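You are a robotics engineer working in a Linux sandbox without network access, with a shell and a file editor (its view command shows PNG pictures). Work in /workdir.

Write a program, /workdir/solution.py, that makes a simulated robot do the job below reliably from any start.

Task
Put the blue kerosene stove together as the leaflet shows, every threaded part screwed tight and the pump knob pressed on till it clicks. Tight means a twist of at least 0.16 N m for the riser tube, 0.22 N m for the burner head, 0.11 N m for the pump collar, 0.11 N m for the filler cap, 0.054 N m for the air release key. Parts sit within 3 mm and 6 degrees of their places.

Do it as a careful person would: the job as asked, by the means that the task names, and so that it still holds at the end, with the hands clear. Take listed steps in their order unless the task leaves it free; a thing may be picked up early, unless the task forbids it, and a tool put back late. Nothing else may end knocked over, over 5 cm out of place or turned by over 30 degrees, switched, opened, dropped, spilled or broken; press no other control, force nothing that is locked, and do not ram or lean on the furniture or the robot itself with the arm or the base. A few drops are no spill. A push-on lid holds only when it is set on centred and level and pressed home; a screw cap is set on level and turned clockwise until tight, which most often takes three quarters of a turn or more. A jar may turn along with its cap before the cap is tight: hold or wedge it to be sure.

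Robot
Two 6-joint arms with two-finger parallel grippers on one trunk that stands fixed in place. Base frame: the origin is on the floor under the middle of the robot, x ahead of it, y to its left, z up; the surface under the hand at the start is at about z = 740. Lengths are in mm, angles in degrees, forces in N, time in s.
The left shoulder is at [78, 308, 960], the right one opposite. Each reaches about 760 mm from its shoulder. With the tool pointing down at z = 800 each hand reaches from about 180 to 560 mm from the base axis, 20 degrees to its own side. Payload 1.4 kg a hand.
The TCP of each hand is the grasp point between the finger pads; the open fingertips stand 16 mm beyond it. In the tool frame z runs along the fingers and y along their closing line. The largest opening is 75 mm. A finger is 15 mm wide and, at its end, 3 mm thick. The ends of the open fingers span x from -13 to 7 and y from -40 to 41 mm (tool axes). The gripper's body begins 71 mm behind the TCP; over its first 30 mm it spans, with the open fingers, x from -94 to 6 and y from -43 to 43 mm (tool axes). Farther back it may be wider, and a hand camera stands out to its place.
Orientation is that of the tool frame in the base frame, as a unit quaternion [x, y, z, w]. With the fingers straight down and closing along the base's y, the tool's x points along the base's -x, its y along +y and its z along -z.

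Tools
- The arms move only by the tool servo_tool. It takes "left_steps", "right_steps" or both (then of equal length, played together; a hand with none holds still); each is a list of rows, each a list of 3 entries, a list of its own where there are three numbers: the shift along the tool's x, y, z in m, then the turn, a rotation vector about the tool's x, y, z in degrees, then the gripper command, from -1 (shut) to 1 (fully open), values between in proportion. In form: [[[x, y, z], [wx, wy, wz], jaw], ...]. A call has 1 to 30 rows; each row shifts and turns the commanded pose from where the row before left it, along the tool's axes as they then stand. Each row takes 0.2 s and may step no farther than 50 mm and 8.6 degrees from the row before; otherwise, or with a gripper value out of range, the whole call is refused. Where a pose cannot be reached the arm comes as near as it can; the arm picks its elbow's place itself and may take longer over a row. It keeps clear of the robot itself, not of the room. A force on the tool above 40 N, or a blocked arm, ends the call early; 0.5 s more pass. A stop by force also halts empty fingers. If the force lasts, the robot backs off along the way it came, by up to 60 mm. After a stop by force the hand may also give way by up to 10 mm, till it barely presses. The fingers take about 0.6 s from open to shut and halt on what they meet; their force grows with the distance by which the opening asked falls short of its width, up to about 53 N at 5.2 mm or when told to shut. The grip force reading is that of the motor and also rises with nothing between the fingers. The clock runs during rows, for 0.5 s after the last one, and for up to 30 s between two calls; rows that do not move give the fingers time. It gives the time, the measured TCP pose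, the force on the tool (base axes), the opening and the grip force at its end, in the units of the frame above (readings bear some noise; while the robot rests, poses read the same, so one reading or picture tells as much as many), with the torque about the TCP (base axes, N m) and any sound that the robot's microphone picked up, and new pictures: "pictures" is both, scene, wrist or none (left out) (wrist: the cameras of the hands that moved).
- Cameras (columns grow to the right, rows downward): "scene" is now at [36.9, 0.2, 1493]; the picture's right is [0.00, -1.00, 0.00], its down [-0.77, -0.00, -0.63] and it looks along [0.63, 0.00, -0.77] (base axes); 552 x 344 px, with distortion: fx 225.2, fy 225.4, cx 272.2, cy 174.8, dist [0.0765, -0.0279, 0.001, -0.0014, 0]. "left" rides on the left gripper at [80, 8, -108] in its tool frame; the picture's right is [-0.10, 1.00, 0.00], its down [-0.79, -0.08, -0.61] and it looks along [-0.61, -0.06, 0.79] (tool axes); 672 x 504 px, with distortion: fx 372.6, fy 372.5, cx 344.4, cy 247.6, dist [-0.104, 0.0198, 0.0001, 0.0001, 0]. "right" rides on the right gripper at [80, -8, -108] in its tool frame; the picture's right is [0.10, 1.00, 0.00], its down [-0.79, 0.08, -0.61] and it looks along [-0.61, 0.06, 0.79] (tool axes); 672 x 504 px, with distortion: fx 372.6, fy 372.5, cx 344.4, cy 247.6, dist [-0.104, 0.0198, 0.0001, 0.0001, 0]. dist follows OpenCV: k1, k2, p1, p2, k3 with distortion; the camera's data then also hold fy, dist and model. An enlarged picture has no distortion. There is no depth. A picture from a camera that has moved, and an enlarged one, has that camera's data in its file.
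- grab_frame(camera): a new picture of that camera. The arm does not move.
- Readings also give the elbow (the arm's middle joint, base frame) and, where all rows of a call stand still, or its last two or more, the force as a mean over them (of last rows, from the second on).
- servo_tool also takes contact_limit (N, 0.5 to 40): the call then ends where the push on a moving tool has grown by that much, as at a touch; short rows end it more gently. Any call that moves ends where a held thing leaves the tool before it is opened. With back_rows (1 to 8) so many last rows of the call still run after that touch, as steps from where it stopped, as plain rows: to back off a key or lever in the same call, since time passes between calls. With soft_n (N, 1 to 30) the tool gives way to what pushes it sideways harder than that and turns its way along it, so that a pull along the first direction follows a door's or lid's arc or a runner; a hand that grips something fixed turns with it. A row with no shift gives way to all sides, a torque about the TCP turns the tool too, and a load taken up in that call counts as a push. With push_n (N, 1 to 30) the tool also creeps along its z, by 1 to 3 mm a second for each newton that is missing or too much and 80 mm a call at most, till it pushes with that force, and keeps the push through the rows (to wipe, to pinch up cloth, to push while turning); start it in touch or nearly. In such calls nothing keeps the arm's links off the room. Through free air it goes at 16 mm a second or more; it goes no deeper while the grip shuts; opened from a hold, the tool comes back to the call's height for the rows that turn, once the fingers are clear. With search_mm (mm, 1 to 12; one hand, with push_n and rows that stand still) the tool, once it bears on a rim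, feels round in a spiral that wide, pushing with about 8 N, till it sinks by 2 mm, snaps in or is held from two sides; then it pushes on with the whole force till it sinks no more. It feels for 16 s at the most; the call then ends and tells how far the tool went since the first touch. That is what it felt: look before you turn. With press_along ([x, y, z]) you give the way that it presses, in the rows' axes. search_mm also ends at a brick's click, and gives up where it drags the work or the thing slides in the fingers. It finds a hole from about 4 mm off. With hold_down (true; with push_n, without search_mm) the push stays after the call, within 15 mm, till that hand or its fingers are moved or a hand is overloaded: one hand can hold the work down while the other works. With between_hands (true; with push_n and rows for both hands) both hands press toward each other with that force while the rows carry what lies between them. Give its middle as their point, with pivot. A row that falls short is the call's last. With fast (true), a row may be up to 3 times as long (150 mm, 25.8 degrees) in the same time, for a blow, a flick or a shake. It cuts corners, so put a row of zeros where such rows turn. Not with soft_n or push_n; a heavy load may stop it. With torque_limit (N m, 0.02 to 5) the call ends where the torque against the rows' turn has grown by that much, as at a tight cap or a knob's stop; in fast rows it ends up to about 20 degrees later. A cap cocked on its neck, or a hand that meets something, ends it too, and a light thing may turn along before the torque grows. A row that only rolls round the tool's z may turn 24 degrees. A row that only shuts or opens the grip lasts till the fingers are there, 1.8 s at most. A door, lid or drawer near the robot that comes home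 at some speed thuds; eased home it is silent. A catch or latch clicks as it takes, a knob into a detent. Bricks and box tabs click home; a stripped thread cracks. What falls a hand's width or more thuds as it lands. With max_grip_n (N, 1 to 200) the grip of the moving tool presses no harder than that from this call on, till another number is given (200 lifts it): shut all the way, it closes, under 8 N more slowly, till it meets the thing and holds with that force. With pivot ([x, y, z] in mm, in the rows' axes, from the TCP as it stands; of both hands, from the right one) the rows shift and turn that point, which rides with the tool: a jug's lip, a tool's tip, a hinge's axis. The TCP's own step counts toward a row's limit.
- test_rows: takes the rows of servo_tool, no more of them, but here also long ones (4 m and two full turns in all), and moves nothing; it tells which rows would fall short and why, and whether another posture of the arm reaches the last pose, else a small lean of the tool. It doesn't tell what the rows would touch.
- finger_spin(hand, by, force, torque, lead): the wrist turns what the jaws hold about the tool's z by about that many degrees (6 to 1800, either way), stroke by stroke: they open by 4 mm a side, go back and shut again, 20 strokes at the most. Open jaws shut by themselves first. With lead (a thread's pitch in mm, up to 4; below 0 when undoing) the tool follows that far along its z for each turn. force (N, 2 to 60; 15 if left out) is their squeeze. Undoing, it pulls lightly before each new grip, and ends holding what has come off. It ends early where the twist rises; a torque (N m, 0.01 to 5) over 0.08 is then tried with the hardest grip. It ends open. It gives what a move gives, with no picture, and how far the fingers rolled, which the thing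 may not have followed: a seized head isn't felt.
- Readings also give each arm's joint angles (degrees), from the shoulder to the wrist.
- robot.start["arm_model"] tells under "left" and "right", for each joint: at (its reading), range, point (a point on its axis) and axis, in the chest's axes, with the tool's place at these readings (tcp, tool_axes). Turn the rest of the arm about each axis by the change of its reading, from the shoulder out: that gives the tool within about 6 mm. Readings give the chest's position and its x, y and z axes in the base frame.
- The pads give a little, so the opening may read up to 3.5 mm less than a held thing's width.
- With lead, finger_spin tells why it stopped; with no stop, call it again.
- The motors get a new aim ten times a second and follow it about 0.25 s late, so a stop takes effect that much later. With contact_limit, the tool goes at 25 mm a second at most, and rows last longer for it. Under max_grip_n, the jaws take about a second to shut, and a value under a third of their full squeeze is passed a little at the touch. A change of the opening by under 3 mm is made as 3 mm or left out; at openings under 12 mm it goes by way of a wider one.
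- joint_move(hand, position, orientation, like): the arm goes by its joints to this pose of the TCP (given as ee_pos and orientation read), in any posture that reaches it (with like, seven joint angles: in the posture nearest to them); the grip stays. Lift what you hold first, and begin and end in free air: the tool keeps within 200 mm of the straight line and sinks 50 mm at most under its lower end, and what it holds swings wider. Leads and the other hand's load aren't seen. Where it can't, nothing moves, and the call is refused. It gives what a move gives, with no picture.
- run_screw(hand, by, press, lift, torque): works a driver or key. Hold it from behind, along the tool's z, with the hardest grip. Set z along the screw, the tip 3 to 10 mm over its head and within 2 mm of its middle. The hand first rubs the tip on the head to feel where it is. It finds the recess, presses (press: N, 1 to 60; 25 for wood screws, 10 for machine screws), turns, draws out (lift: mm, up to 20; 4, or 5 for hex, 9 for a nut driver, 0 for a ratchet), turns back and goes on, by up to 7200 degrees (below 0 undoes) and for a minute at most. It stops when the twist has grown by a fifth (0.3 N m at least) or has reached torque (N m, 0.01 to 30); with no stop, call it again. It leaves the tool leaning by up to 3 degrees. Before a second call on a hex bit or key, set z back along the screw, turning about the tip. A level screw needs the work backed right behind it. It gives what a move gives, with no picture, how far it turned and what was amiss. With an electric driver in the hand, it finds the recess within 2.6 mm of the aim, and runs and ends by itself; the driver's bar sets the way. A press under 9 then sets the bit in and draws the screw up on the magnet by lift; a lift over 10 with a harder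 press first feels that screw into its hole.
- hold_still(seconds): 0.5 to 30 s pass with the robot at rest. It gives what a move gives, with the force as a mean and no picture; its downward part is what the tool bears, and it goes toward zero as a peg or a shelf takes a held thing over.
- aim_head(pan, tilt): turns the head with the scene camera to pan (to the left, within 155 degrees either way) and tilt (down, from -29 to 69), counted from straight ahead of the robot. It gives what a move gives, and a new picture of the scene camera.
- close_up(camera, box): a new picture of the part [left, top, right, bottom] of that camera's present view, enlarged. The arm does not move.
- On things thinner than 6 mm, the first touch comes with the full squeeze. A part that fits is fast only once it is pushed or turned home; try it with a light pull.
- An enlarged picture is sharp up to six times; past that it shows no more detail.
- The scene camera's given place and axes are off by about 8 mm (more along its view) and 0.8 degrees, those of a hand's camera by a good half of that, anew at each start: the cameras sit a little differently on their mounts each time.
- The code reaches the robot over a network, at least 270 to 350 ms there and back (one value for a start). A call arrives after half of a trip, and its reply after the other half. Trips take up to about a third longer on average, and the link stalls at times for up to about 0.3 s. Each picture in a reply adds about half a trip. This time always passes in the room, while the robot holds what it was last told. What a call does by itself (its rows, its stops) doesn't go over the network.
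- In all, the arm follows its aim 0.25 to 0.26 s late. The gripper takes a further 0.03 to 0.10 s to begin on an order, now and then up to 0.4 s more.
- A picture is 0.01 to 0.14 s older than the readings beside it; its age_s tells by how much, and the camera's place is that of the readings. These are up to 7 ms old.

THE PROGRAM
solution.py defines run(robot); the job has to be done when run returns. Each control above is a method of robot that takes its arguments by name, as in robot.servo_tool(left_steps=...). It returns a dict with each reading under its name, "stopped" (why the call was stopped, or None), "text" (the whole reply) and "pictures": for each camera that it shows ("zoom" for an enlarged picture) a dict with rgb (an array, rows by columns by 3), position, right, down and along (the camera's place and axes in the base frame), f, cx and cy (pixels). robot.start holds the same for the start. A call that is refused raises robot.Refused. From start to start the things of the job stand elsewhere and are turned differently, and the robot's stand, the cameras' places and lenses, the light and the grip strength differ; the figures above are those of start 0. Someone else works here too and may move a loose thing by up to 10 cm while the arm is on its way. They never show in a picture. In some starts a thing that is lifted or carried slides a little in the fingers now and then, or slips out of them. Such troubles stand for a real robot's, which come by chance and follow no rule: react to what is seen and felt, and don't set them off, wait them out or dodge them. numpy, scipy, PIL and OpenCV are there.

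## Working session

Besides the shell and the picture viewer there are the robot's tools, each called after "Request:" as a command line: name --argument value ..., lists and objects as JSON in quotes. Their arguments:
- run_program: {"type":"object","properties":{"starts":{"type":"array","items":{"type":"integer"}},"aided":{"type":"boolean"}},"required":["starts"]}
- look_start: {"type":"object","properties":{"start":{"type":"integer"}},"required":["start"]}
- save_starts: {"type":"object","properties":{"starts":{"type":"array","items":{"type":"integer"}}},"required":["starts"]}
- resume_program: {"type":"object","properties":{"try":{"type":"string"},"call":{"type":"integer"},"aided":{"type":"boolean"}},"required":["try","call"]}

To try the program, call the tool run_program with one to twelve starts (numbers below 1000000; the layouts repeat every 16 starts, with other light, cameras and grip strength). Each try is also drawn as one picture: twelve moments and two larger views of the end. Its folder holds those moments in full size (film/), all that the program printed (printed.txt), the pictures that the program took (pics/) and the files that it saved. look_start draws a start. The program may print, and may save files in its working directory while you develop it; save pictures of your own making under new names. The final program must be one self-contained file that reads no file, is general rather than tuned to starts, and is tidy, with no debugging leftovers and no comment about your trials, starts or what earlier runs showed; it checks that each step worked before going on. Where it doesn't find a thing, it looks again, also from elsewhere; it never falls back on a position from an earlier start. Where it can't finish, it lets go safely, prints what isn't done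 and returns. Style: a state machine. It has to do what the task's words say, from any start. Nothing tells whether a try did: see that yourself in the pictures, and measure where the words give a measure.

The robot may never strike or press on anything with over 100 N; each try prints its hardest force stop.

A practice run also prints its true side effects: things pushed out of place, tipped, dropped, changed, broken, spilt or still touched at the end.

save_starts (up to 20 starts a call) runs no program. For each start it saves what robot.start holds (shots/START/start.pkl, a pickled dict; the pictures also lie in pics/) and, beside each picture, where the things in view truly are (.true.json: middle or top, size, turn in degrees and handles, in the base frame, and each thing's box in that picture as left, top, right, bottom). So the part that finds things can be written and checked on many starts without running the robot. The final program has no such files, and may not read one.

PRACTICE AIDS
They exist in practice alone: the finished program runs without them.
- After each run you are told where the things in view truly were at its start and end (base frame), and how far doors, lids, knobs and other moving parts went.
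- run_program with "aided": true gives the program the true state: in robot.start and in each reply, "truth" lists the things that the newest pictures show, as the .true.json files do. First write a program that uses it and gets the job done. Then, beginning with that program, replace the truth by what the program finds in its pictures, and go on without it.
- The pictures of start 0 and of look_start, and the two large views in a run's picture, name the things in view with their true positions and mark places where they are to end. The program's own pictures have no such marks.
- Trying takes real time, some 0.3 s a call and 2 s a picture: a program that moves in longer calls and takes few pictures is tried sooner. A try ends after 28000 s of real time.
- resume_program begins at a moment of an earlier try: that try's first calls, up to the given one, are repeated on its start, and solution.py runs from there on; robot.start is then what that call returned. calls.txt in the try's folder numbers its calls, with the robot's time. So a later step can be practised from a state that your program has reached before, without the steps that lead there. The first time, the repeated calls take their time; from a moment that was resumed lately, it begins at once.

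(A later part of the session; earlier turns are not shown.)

```bash
cd /workdir && cat xp3.py; sed -n 377,474p runs/027_start532/dev.txt | cut -c1-200
```

```text
import traceback, devlog, os
GROUPS=[SEATS[:5],SEATS[5:9],SEATS[9:11],SEATS[11:]]
def verdict(f,v):
    t=DEV.truth(f.name,f.seat.local[:2,3])
    ok=t!='-' and norm(t[1]-f.seat.local[:2,3])<2.5 and t[2]<f.seat.local[2,3]+f.seat.entry-1.2
    DEV.say(' VERDICT',f.name,bool(v),'truly',bool(ok))
def run(robot):
    devlog.Log.limit=2200 if 'mock' not in os.getcwd() else 4000; robot=DEV.begin(robot); job=Job(robot)
    DEV.hooks.update(verdict=verdict)
    for _ in range(4):
        try:
            try: job.run()
            except Exception: DEV.say(traceback.format_exc())
            job.finish()
        except devlog.Cut: DEV.say('CUT'); break
        except Exception: DEV.say(traceback.format_exc())
        if not job.seats or job.stage not in (job.fetch,job.check): break
        bad=next(g for g in GROUPS if job.seat in g); DEV.say('SKIP',job.seat.kind.name)
        job.seats=[s for s in job.seats if s not in bad]; job.setbacks=0; job.stage=job.fetch
847s c391 p77 ===== pot ring 118MB
853s c393 p78 adopt ((t ring 0 .95 10))
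853s c393 p78 align pot ring -.95
853s c393 p78 sight pot ring 6.0 [-.10 -.00 .70 .08 -.32 .00] 1.0 348
853s c393 p78 before left pot ring 28 -13.8 [-6.6 6.2 .00 .00 .00 2.0]
862s c398 p78 place_at ([.24 2.2 -3.1] [-4.3 .81 -2.1] [-3.1 .82 -3.3] [.15 .59 -.23])
863s c399 p78 shut 24.2 [-.80 -1.2 -.82] (T [-226.7 321.0] .00 21.0 5.0 0)
865s c400 p78 STATE insert
865s c400 p78 tip 0 0 [-.71 .70 .00] [-36.5 19.4 93.8 44.0 -20.4 48.7] (0 0)
870s c403 p80 in hand [3.2 .59 -3.4 .64 -2.7 -.64] .66 .39 749
870s c403 p80 in hand [1.9 .96 2.1 .11 -4.6 6.9] .37 .23 783
870s c403 p80 in hand [4.1 .72 -5.1 -.01 -2.1 -1.5] .55 .32 780
870s c403 p80 in hand [3.6 .66 -4.3 .23 -2.3 -1.3] .56 .33 779
870s c403 p80 in hand [2.0 .98 2.5 -1.00 -4.1 2.9] .29 .20 750
870s c403 p80 in hand [3.2 .57 -3.4 1.6 -2.7 1.2] .66 .40 752
870s c403 p80 in hand [-.84 .56 -2.3 1.3 1.3 1.7] .35 .24 764
870s c403 p80 sight tank 5 [.36 -1.6 -1.7 -.35 -.15 -.03] .82 205
870s c403 p80 measured [1.1 6.1 23.2] 2.2 24.2 (T [-5.7 2.0] 172.0 198.0 -101.0 2)
874s c406 p82 in hand [3.2 .66 -3.6 2.1 -2.7 2.4] .76 .45 717
874s c406 p82 in hand [3.2 .67 -3.6 2.7 -2.7 3.7] .75 .46 723
874s c406 p82 in hand [3.3 .65 -3.6 -.26 -2.7 -2.2] .71 .42 723
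874s c406 p82 in hand [3.3 .67 -3.6 2.0 -2.7 2.4] .76 .45 716
874s c406 p82 in hand [3.2 .66 -3.6 1.9 -2.7 2.1] .74 .45 719
874s c406 p82 in hand [3.3 .67 -3.6 1.5 -2.7 1.3] .74 .44 713
874s c406 p82 in hand [-3.5 .22 -.02 .92 2.2 .44] .38 .24 727
874s c406 p82 sight tank 5 [-2.8 -1.7 -.38 -.59 -.20 -.47] .90 232
874s c406 p82 measured [2.6 1.6 15.1] .07 24.2 (T [-1.7 2.0] 166.0 188.0 -101.0 1)
879s c407 p82  trim 9 [2.6 1.1 7.0] 1.0 24.2 (T [-.70 2.0] 155.0 180.0 -101.0 1)
881s c408 p82  trim 9 [2.1 -.71 7.5] 1.0 24.2 (T [1.3 2.0] 157.0 180.0 -101.0 1)
883s c409 p82  trim 9 [1.4 -.97 7.5] 1.2 24.2 (T [1.3 1.0] 157.0 181.0 -101.0 1)
885s c410 p82  trim 9 [.37 -.21 7.6] 1.4 24.2 (T [.30 -1.00] 156.0 182.0 -101.0 2)
888s c411 p82  trim 4 [-.21 .02 5.3] 1.8 24.2 (T [.30 -1.00] 153.0 179.0 -101.0 2)
888s c411 p82 STATE release
893s c414 p82 STATE check
893s c416 p84 sight tank 5 [.10 -1.2 .62 -.27 -.43 -.39] .94 489
898s c419 p86 sight tank 5 [.12 -1.5 .83 -.15 .11 -.80] .94 380
903s c422 p88 sight tank 5 [1.4 -1.5 -.34 -.03 -.35 -.00] .96 490
903s c422 p88 SITS pot ring 6 [.47 -2.2 -2.0 -.51 -.30 .33] .87 1827 (T [.30 -2.0] 152.0 172.0 -101.0 0)
903s c422 p88 SITS pot ring 6 [.45 -2.2 -2.0 -.55 -.30 14.6] .85 1819 (T [.30 -2.0] 152.0 172.0 -101.0 0)
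903s c422 p88 SITS pot ring 6 [.45 -2.1 -1.9 -.52 -.33 -14.8] .86 1839 (T [.30 -2.0] 152.0 172.0 -101.0 0)
903s c422 p88 SITS pot ring 6 [.49 -2.1 -1.9 -.68 -.06 30.8] .86 1841 (T [.30 -2.0] 152.0 172.0 -101.0 0)
903s c422 p88 SITS pot ring 6 [.49 -2.1 -1.9 -.62 -.31 -27.2] .85 1816 (T [.30 -2.0] 152.0 172.0 -101.0 0)
903s c422 p88 SITS pot ring 6 [.47 -2.1 -1.9 -.68 -.01 45.6] .85 1827 (T [.30 -2.0] 152.0 172.0 -101.0 0)
903s c422 p88 SITS pot ring 6 [.46 -2.2 -2.0 -.52 -.30 .18] .87 1828 (T [.30 -2.0] 152.0 172.0 -101.0 0)
903s c422 p88 STATE take_again
908s c424 p89 sight tank 5 [-1.2 -1.3 -1.8 .08 .34 -.29] .99 227
913s c426 p89 place_at ([-.44 1.0 -1.4])
914s c427 p89 shut .00 [-4.3 1.8 -.53] (T [-4.7 -8.0] 152.0 172.0 -98.0 0)
914s c427 p89 SETBACK Trouble('the fingers have missed the pot ring')
914s c427 p89 STATE recover
920s c431 p89 STATE resume
920s c431 p89 STATE check
920s c433 p91 sight tank 5 [-.44 .58 -.88 .19 .17 -.25] .92 502
920s c433 p91 tight route -6
926s c436 p93 sight tank 5 [-.00 -1.7 .78 -.53 -.08 -.53] .92 367
931s c439 p95 sight tank 5 [.26 .00 -.67 .06 -.23 -.06] .96 516
931s c439 p95 SITS pot ring 6 [-4.6 -6.2 -.14 .48 -.28 -5.3] .98 1943 (T [-3.7 -8.0] 152.0 172.0 -99.0 0)
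931s c439 p95 STATE take_again
937s c441 p96 sight tank 5 [.98 -.06 .23 -.12 -.06 -.09] .97 323
943s c444 p96 place_at ([1.9 -1.1 3.5] [.73 -.97 1.3])
944s c445 p96 shut 24.2 [.86 -2.3 1.0] (T [-3.7 -3.0] 152.0 172.0 -114.0 0)
946s c446 p96 REPLY servo_tool {'stopped': 'stopped in row 3 (left hand): the held thing left the tool; the commanded pose is now the measured one', 'stopped in row 3 (left hand)': 'the held thing lef
947s c447 p96 SETBACK Trouble('the pot ring has slipped in the fingers')
947s c447 p96 STATE recover
947s c447 p96 STATE release
953s c450 p96 STATE check
953s c452 p98 sight tank 5 [-1.4 -.42 .49 -.10 .18 -.12] .94 597
957s c455 p100 sight tank 5 [-.11 -.09 .26 .00 .01 -.38] .92 395
962s c458 p102 sight tank 5 [-.35 .54 -.48 .09 -.17 .01] .96 510
962s c458 p102 SITS pot ring 6 [4.0 -.91 -1.8 .10 -.25 -2.1] .91 1943 (T [4.3 .00] 152.0 172.0 -120.0 0)
962s c458 p102 STATE take_again
968s c460 p103 sight tank 5 [-.68 .84 .58 -.09 .20 -.14] .97 291
973s c463 p103 place_at ([2.4 -1.4 3.9] [.48 -.01 1.2])
975s c464 p103 shut 24.2 [.27 .15 .61] (T [4.3 -3.0] 151.0 173.0 -117.0 1)
977s c465 p103 REPLY servo_tool {'stopped': 'stopped in row 4 (left hand): the held thing left the tool; the commanded pose is now the measured one', 'stopped in row 4 (left hand)': 'the held thing le
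978s c466 p103 SETBACK Trouble('the pot ring has slipped in the fingers')
978s c466 p103 STATE recover
978s c466 p103 STATE release
983s c469 p103 STATE check
983s c471 p105 sight tank 5 [-2.8 1.1 .48 -.12 .42 -.30] .94 529
987s c474 p107 sight tank 5 [.54 -.05 .21 -.08 -.02 -.32] .93 402
992s c477 p109 sight tank 5 [-.18 .13 -.51 .04 -.08 -.01] .96 505
992s c477 p109 SITS pot ring 6 [-3.7 -1.1 -1.8 .01 .13 -4.8] .92 1768 (T [-3.7 .00] 152.0 172.0 -116.0 0)
992s c477 p109 STATE take_again
998s c479 p110 sight tank 5 [.81 -.43 .47 -.22 .03 -.09] .96 298
1005s c483 p110 place_at ([1.4 -1.2 3.8] [2.1 -1.8 1.1] [-.65 .88 -1.7])
1006s c484 p110 shut .00 [-2.9 .17 -2.4] (T [4.3 -1.00] 152.0 172.0 -118.0 0)
1006s c484 p110 SETBACK Trouble('the fingers have missed the pot ring')
1006s c484 p110 STATE recover
1012s c488 p110 STATE resume
1012s c488 p110 STATE check
1012s c490 p112 sight tank 5 [-.54 .35 -.04 -.13 .15 -.24] .92 567
1016s c493 p114 sight tank 5 [.85 -.04 .22 .01 .02 -.27] .88 369
1021s c496 p116 sight tank 5 [.23 -.77 -.43 .06 -.23 -.00] .95 492
1021s c496 p116 SITS pot ring 6 [7.9 -.35 .05 .60 -.21 -3.8] .93 1974 (T [4.3 -1.00] 152.0 172.0 -118.0 0)
1021s c496 p116 STATE take_again
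1021s c496 p116 SETBACK Trouble('the pot ring does not sit well')
1030s c499 p116 SKIP pot ring
```

```bash
cd /workdir && cat src/k_fitting.py
```

```text
from j_skills import *


# ---------------------------------------------------------------------------
# Fitting a held part to the stove
# ---------------------------------------------------------------------------

SEARCH_PATTERN = [(0, 0), (0, 1.3), (0, -1.3), (0, 0), (-1.2, 2.4), (-1.2, -2.4), (1.2, 0)]
SIGHT_BIAS = 1.1
THREAD_PITCH, THREAD_LENGTH = 1.0, 3.5
SPARE_TURNS = 1100
# Twists at the wrist (N m): the most that a free part and the arm's friction take in long and in short strokes,
# and what proves a part tight at once.
STROKE_TWIST, STEP_TWIST, SURE_TWIST = 0.5, 0.4, 0.8
COLLAR_DEPTH, ROD_PLAY = 12.0, 9.0
ROLL_STIFFNESS = STIFFNESS[5] / 1000


class Fitting:
    """The work of one hand on one part at its seat; goal is where the part has to go, as last measured.

    A part is set down tipped and a little short of its mate, so that its low edge dips in; a shove then takes it
    to where that edge catches, and there it is stood upright.
    """

    def __init__(self, grasp, seat, engaged=None, turned=0.0):
        self.hand, self.part, self.width, self.seat = grasp.hand, grasp.thing, grasp.width, seat
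        self.bench, self.name = self.hand.bench, seat.kind.name
        self.grip = self.taken = self.part.local
        options = (seatings(self.hand, self.part, seat, self.grip, self.width, slack) for slack in (1, -1, -3))
        goals = next(filter(None, options), None)
        if not goals:
            raise Trouble(f'the seat of the {self.name} is out of reach')
        self.goal = goals[len(goals) // 2 if seat.threaded else 0]
        step = seat.kind.period or 15
        span = min(15 * (len(goals) - 1), 210) // step * step
        first = -15 * (len(goals) // 2 - (len(goals) - 1 - span // 15) // 2)
        if engaged is not None:
            first += wrap(yaw_of(engaged) - yaw_of(self.goal))
            self.goal = flat_pose(engaged[:3, 3], yaw_of(engaged))
        self.sweep, self.lag = (first, first + span), 0 * UP
        self.turned, self.reached = turned, 0.0
        self.secure = not seat.threaded and seat.kind is not KNOB
        self.choose_tip()

    def choose_tip(self):
        """Settle which edge of the part is the low one, and by how much it is tipped."""
        hand, seat = self.hand, self.seat
        inward = heading(hand.base - self.goal[:3, 3])
        if seat.kind is LEG:
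            inward -= wrap(inward - yaw_of(self.goal) - 45, 90)
        posts, outline = self.bench.posts([self.part]), hand.outline(self.width)
        for self.tip, side in ((seat.tip, 0), (seat.tip, 180), (0.6 * seat.tip, 0), (0.6 * seat.tip, 180), (0, 0)):
            self.low = toward(inward + side)
            tools = [self.tool(seat.entry + height, tip=self.tip) for height in (-4, 0, HOVER)]
            if all(hand.reaches(tool, 1) for tool in tools) and hand.gap(tools[1], outline, posts) > 4:
                break
        self.way = self.low if seat.peg else -self.low
        DEV.say('tip', self.tip, side, self.low, hand.joints_for(tools[1]), self.sweep)  # dev

    def tool(self, height, turned=0.0, aside=0 * UP, tip=0.0):
        """The tool's pose with the part at a height above its seat."""
        frame = shifted(self.goal @ flat_pose(height * UP, -turned), aside)
        return nudged(frame, np.r_[0, 0, 0, tip * np.cross(UP, self.low)]) @ inverse(self.grip)

    @property
    def foot(self):
        return apply(self.hand.frame, self.grip[:3, 3])

    @property
    def offset(self):
        """Where the part's foot is, counted from its seat."""
        return self.foot - self.goal[:3, 3]

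    @property
    def astray(self):
        return norm(self.offset[:2]) > (5 if self.seat.threaded and self.offset[2] < self.seat.entry else 6.5)

    @property
    def over_seat(self):
        """Whether the part, let go where it is, may well come to rest on its mate."""
        offset = self.part.place - self.goal[:3, 3]
        return norm(offset[:2]) < 30 and (self.seat.kind is not PLUNGER or offset[2] < self.seat.entry - 4)

    @property
    def angle(self):
        """How far the hand has turned clockwise from the goal."""
        middle = sum(self.sweep) / 2
        return middle + wrap(yaw_of(self.goal) - yaw_of(self.hand.frame @ self.grip) - middle)

    @property
    def twist(self):
        return (self.hand.order - self.hand.joints)[5] * ROLL_STIFFNESS

    def note(self, word):  # dev
        DEV.say(word, self.offset, lean_of(self.hand.frame @ self.grip), self.hand.width, DEV.truth(self.name, self.seat.local[:2, 3]))  # dev

    def hover_pose(self, height, tip):
        """Pegs wait beside their holes, against whose darkness their ends would not show."""
        across = unit(np.cross(UP, self.tool(height)[:3, 0]))
        places = [self.tool(height + HOVER, aside=side * 20 * self.seat.peg * across, tip=tip) for side in (1, -1, 0)]
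        outline, posts = self.hand.outline(self.width, self.part.kind, self.grip), self.bench.posts([self.part])
        return next((tool for tool in places if self.hand.reaches(tool) and self.hand.gap(tool, outline, posts) > 9),
                    places[-1])

    def rising(self, height):
        """The tool's pose straight above where it is, with the part no lower than height."""
        return shifted(self.hand.frame, max(height - self.offset[2], 0) * UP)

    def measure(self):
        """Find the part and the tank in the same pictures."""
        hand, tank = self.hand, self.bench.tank
        check_hold(hand, self.width)
        wide, near = hand.look(), hand.look(self.part.place + 5 * UP, 1.8 if self.part.kind.large else 2.2)
        if not hand.inspect([wide, near], self.taken):
            raise Trouble(f'the {self.name} does not show in the fingers')
        self.grip, yaw = self.part.local, yaw_of(self.goal) - yaw_of(tank.frame)
        seat = hand.locate_tank([wide, near]) @ flat_pose(self.seat.local[:3, 3], yaw)
        sight = unit((self.foot - apply(hand.frame @ inverse(wide.tool), wide.eye)) * (1, 1, 0))
        self.goal = shifted(seat, SIGHT_BIAS * (self.part.kind is not RING) * sight)
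        self.note('measured')  # dev

    def lift_for(self, joints, height):
        """The shoulder's turn that lifts the part by height."""
        return math.degrees(height / -joint_twists(self.hand.base, joints, self.foot)[0][1, 2])

    def poise(self, height, aside, tip):
        """Aim the part from above, so that the shoulder alone can set it down; returns the joints for that."""
        hand, target = self.hand, self.goal[:3, 3] + aside + height * UP
        joints, lifted = hand.joints_for(self.tool(height, 0, aside, tip)), self.rising(height + 10)
        above = joints - SHOULDER_ONLY * self.lift_for(joints, 10)
        hand.follow(hand.line(lifted, 6) + hand.line(hand.tool_for(above), 8, 3, lifted)[:-1] + [above])
        for tolerance in (0.12, 0.17, 0.22, 0.3):
            above = hand.fine_joints(self.grip[:3, 3], target)
            above[1] = above[1] - self.lift_for(above, 9) if self.offset[2] < height + 4.5 else hand.joints[1]
            hand.point_wrist(above)
            joints = hand.fine_joints(self.grip[:3, 3], target)
            DEV.say('  wrist', (joints - hand.joints)[3:5], self.offset[2] - height)  # dev
            if norm((joints - hand.joints) * WRIST_ONLY) < tolerance and self.offset[2] > height + 2:
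                break
        return joints

    def shove(self, way_to_go):
        """Urge the part along its way, harder and harder, till it catches; False if it slides on instead."""
        hand, start, wag = self.hand, self.offset, 0.2 * self.seat.push * np.cross(UP, self.way)
        rest, gone = hand.order - hand.way * hand.friction * WRIST_ONLY, 0.0
        for share in (0.4, 0.8, 1.25, 1.75, 2.3):
            force = share * self.seat.push
            if force > 4.5 or share > 2 and gone > way_to_go:
                break
            hand.urge(rest, [force * self.way + side * wag for side in (1, -1, 1, -1, 0)], self.grip[:3, 3])
            moved, before = self.offset - start, gone
            gone = moved @ self.way
            DEV.say('  shove', force, moved @ self.way, moved @ np.cross(UP, self.way), moved[2], DEV.truth(self.name, self.seat.local[:2, 3]))  # dev
            if moved[2] < -2.5 or gone > way_to_go + 8 or before > way_to_go and gone < before + 1.3:
                break
        return gone < way_to_go + 8

    def settle(self):
        """Take the shove off, and wag the part under a firm downward push so that it centres itself."""
        hand, foot, wag = self.hand, self.grip[:3, 3], 0.4 * self.seat.push * np.cross(UP, self.way)
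        rest = hand.joints + hand.sag + hand.friction * SHOULDER_ONLY + hand.load_for(hand.joints, -1.6 * self.seat.push * UP, foot)
        hand.urge(rest, [share * wag for share in (0, 1, -1, 0.6, -0.6, 0.3, 0)], foot)
        hand.way = 1.0 * SHOULDER_ONLY
        self.note(' settled')  # dev

    def work_down(self, upright, twists, bias=0 * UP):
        """Take the part through poses about an upright one, bearing down on it all the while, and let it sink."""
        frames = [nudged(upright, twist) for twist in twists] + [shifted(upright, -depth * UP) for depth in (0, 2, 4)]
        path = [self.hand.joints_for(frame @ inverse(self.grip), self.hand.play) for frame in frames]
        self.hand.bear(path, bias - 1.4 * self.seat.push * UP, self.grip[:3, 3])

    def stand_upright(self, foot):
        upright = flat_pose(foot, yaw_of(self.goal))
        twist = twist_between(upright, self.hand.frame @ self.grip)
        shares = np.linspace(1, 0, int(max(norm(twist[:3]) / 2.5, norm(twist[3:]) / 1.7)) + 2)[1:-1]
        self.work_down(upright, [share * twist for share in shares], 0.15 * self.seat.push * self.way)
        self.note(' upright')  # dev

    def wobble(self):
        leans = [np.r_[0, 0, 0, 2.2 * toward(angle)] for angle in range(0, 450, 45)]
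        self.work_down(flat_pose(self.foot, yaw_of(self.goal)), leans)
        self.note(' wobbled')  # dev

    def try_entry(self, height, aside, tip):
        """One try at getting the part into its mate; True if it has gone in.

        Above the entry the mate is the plunger's rod, which goes along with a shove and has to be brought back.
        A leg that lands early is pressed down too hard to be shoved.
        """
        seat, on_rod = self.seat, height > self.seat.entry
        self.hand.land(self.poise(height, aside - seat.run_up * bool(tip) * self.way, tip), seat.landing, self.grip[:3, 3])
        self.note(' landed')  # dev
        landed = self.offset[2]
        if seat.kind is LEG and landed > height + 0.5:
            self.goal = shifted(self.goal, min(landed - height + 2.5, 6) * UP)
            return False
        if landed > height - (5.5 if tip else 2.5):
            if not tip or not self.shove(seat.run_up + ROD_PLAY * on_rod):
                return False
            self.settle()
        if seat.threaded and not on_rod:
            thread = seat.turns / 360 * THREAD_PITCH
            deepest, inside = thread - 6.5, max(landed - max(0.45 * (height - thread), 2.6), 0.3 * height + 0.7 * thread - 1.2)
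        else:
            deepest, inside = -10, height - min(0.55 * height, 7.5 if height > 20 else 5.5)
        self.stand_upright(self.foot - on_rod * self.offset * (1, 1, 0))
        if self.offset[2] > inside and not self.astray:
            self.wobble()
        entered = deepest < self.offset[2] < inside and not self.astray
        DEV.hook('verdict', self, entered)  # dev
        return entered and (seat.kind is not KNOB or self.press_home())

    def enter(self, height, tip):
        """Find the way in at the height where the part meets its mate."""
        for count, (along, across) in enumerate(SEARCH_PATTERN):
            if count == 3:
                self.hand.go(self.rising(height + 12), step=6)
                self.hand.go(self.hover_pose(height + 12 * (height > self.seat.entry), tip), step=10)
                self.measure()
            check_hold(self.hand, self.width)
            DEV.say('try', count)  # dev
            if self.try_entry(height, along * self.way + across * np.cross(UP, self.way), tip):
                self.goal = shifted(self.goal, self.offset * (1, 1, 0))
                return
        self.hand.go(self.rising(self.seat.clear + HOVER), step=8)
        raise Trouble(f'the {self.name} does not go in')

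    def slide_down(self, end, enough, force):
        """Lower the part along its mate; it has to get below enough."""
        start = self.offset[2]
        for height in np.linspace(start, end, int(max(start - end, 0) / 14) + 2)[1:]:
            self.hand.press(self.hand.line(self.tool(height), 3.5, 2), force)
            self.note(f' lower {height:.0f} {force}')  # dev
            if self.offset[2] > max(height + 3, enough - 2):
                self.wobble()
            if self.offset[2] > height + 6:
                break
        if self.offset[2] > enough or norm(self.offset[:2]) > (11 if self.seat.kind in LONG_KINDS else 6.5):
            self.hand.go(self.rising(self.seat.clear + HOVER), step=8)
            raise Trouble(f'the {self.name} does not slide down')

    def centre(self, height, tolerance):
        """Hold the part over its seat at a height, by small moves of the shoulder and the wrist."""
        hand = self.hand
        for _ in range(4):
            level = abs(height - self.offset[2]) < 2
            if level and norm(self.offset[:2]) < tolerance:
                break
            joints = hand.fine_joints(self.grip[:3, 3], self.goal[:3, 3] + (self.offset[2] if level else height) * UP)
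            joints[1] = hand.joints[1] if level else joints[1]
            hand.point_wrist(joints)
            self.note(f' trim {height}')  # dev

    def lay_ring(self):
        """Lower the ring between the legs' tips. Nothing centres it there, so it is measured again on the way."""
        self.hand.go(self.tool(16), step=6)
        self.centre(14, 2.0)
        self.measure()
        self.centre(9, 1.2)
        self.centre(4, 0.6)

    def insert(self):
        """Bring the part from the air into its mate: to its seat, or to the start of its thread."""
        seat = self.seat
        self.hand.travel(self.hover_pose(seat.clear, self.tip))
        self.measure()
        DEV.hook('trials', self)  # dev
        if seat.kind is RING:
            return self.lay_ring()
        if seat.kind is COLLAR:
            self.enter(seat.clear - COLLAR_DEPTH, self.tip)
            self.slide_down(seat.entry + 12, seat.entry + 18, 0)
            self.measure()
        self.enter(seat.entry, self.tip)
        if not seat.threaded and seat.kind is not KNOB:
            self.slide_down(0, seat.drop, 1.5)

    def press_home(self):
        """Press down, harder and harder, till the part snaps in."""
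        hand = self.hand
        joints, rest, hand.sounds = hand.joints, hand.order, ''
        for force in range(6, 43, 6):
            going = hand.send(hand.rows([rest + hand.load_for(joints, (less - force) * UP) for less in (4.5, 3, 1.5, 0)]))
            self.note(f' press {force:.0f} {hand.reply[hand.side + "_wrist_force"]}')  # dev
            self.secure = 'snap' in hand.sounds or 'click' in hand.sounds
            if self.secure or not going or norm(self.offset[:2]) > 7 + 0.2 * force:
                break
        hand.send(hand.rows(np.linspace(hand.order, hand.joints + hand.sag, 6)[1:]))
        self.note(' eased')  # dev
        return self.secure

    def arc(self, height, start, end, lag=0 * UP):
        """Joints for a turn about the part, slowing down at its end so that the arm does not swing past."""
        steps = np.r_[0, np.ones(int(abs(end - start) / 21)), 0.6, 0.3, 0.1]
        angles = start + (end - start) * np.cumsum(steps) / steps.sum()
        return [self.hand.joints_for(self.tool(height, angle) @ pose(-lag)) for angle in angles]

    @property
    def forced_apart(self):
        """Whether the fingers stand wider than the flats that they held."""
        return self.hand.width > self.width + 1.2

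    def regrip(self, height, squeeze):
        """Open the hand, take it back as far as its sweep and the part's flats allow, and shut it."""
        hand, step = self.hand, self.part.kind.period or 1
        self.reached -= max((self.reached - self.sweep[0] + 1) // step, 0) * step
        back = hand.orders(self.arc(height, self.angle, self.reached, self.lag)[1:])
        rows = hand.rows([hand.joints + hand.sag]) + hand.rows([hand.order], min(2 * self.part.kind.radius + 16, OPEN))
        rows += hand.rows(back + back[-1:], fast=True) + hand.rows([hand.order], 0)
        if not hand.send(rows, fast=True, max_grip_n=squeeze) or hand.width < max(self.width - 4.5, 2):
            raise Trouble(f'the fingers have lost the {self.name}')

    def count_turn(self, start, least):
        self.turned += max(self.reached - start, least)
        self.hand_over(self.hand.frame @ self.grip)

    def stroke(self, height, most):
        """Turn the part on with a light grip, a new one if the sweep is used up; False if the arm was stopped."""
        hand = self.hand
        again = self.reached > max(self.sweep[1] - 20, self.sweep[0] + self.part.kind.period - 1)
        if again:
            self.regrip(height, self.seat.squeeze)
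        if self.forced_apart and self.part.kind is KEY:
            raise Trouble(f'the fingers sit askew on the {self.name}')
        start, self.reached = self.reached, min(self.sweep[1], self.reached + most)
        forth = self.arc(height, start, self.reached)
        orders = [order + hand.load_for(order, -UP) for order in hand.orders(forth[1:], forth[0])]
        going = hand.send(hand.rows(orders, fast=True), fast=True, max_grip_n=self.seat.squeeze)
        self.reached = self.reached if going else self.angle
        self.count_turn(start, 10)
        self.note(f' stroke {self.turned:.0f} h {height:.1f} tw {self.twist:.2f} lag {self.lag.round(1)}')  # dev
        if going and again and self.twist < STROKE_TWIST and not self.forced_apart:
            miss = twist_between(np.eye(4), inverse(self.tool(height, self.reached)) @ hand.frame)[:3]
            self.lag = np.clip(self.lag + 0.6 * miss * (1, 0, 1), -5, 5)
        return going

    def stands_twist(self, height):
        """Turn the part on in short steps with the hardest grip; True once it stands far more twist than it needs."""
        hand, resisted = self.hand, 0
        self.regrip(height, 200)
        for count in range(30):
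            start, late = self.angle, self.turned - self.seat.turns
            goal = self.tool(height, start + (7 if late < 80 else 14))
            going = hand.send(hand.rows(hand.orders([hand.joints_for(goal)]) * 2))
            self.reached = self.angle
            self.count_turn(start, 3)
            self.note(f' twist {self.twist:.2f} at {self.turned:.0f}')  # dev
            resisted = max(resisted + (1 if self.twist > STEP_TWIST else -1), 0)
            if going and (self.twist > SURE_TWIST or resisted >= 5):
                return True
            if not going or self.reached > self.sweep[1] - 14 + 24 * bool(resisted) or count and late < -40 and not resisted:
                break
        return False

    def screw(self):
        """Turn the part down its thread, in long strokes till it is nearly home and then in short ones.

        The key's wing forces the fingers apart once it is tight; they must not slide past its corners.
        """
        def sunk():
            return min(self.turned / 360 * THREAD_PITCH, THREAD_LENGTH)
        top, free = self.offset[2] + sunk(), not self.turned
        self.hand_over(self.part.frame)
        while not self.secure:
            left = self.seat.turns - 10 - self.turned
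            if left < -SPARE_TURNS:
                raise Trouble(f'the {self.name} does not get tight')
            if self.seat.kind is KEY:
                self.secure = self.stroke(top - sunk(), 62) and self.forced_apart
            elif free and left > 15:
                free = self.stroke(top - sunk(), left) and self.twist < STROKE_TWIST and not self.forced_apart
            else:
                self.secure, free = self.stands_twist(top - sunk()), True

    def hand_over(self, frame):
        """Count the part as a piece of the stove, in its seat and turned like frame."""
        tank = self.bench.tank
        self.part.local, self.part.carrier = flat_pose(self.seat.local[:3, 3], yaw_of(frame) - yaw_of(tank.frame)), tank

    def release(self):
        hand, part = self.hand, self.part
        self.hand_over(part.frame)
        room = 9 if part.kind is INNER_CAP else 14
        hand.let_go(max(self.width, 2 * part.kind.radius * self.seat.threaded) + room)
        withdraw(hand, 45)
        hand.send(hand.rows([hand.order] * 2, OPEN), max_grip_n=200)


def stove_views(hand, part):
    """A wide and a close view of a part on the stove, placed in the tank's frame by the tank that they show."""
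    views = [hand.look(), hand.look(part.middle, 1.5 if part.kind.large else 2.2)]
    tank = hand.bench.sight_tank(views)
    for view in views if tank else ():
        view.frame = inverse(tank.frame) @ view.frame
        view.gripper = [(shapes, inverse(tank.frame) @ frame) for shapes, frame in view.gripper]
    return views if tank else []


def seen_on_stove(bench, part, views):
    """The part's pose in the tank's frame as these views show it, or None."""
    if not views:
        return None
    kind, fits = part.kind, []
    others = [(shapes, inverse(bench.tank.frame) @ frame) for shapes, frame in bench.bodies([part])]
    yaws = {RISER: (20, -20), KEY: (30, -30, 60, -60, 90), RING: (15, -15, 30, -30, 45)}.get(kind, ())
    lean, enough = 0.7 if kind is LEG else 2, 0.88 if kind is RING else 0.75
    for height, yaw in [(0, 0)] + [(0, yaw) for yaw in yaws] + [(8, 0)]:
        guess = part.local @ flat_pose(height * UP, yaw)
        fits.append(fit_body(views, kind.shapes, guess, [1, 1, 3, lean, lean, 12], 6, 0, others))
        DEV.say('SITS', kind.name, len(views), twist_between(part.local, fits[-1].frame), fits[-1].support, fits[-1].count, DEV.truth(kind.name, part.local[:2, 3]))  # dev
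        if fits[-1].support > enough:
            break
    fit = max(fits, key=lambda fit: fit.support + 0.4 * (1 - enough) * (fit is fits[0]))
    return fit.frame if fit.support > 0.55 else None
```

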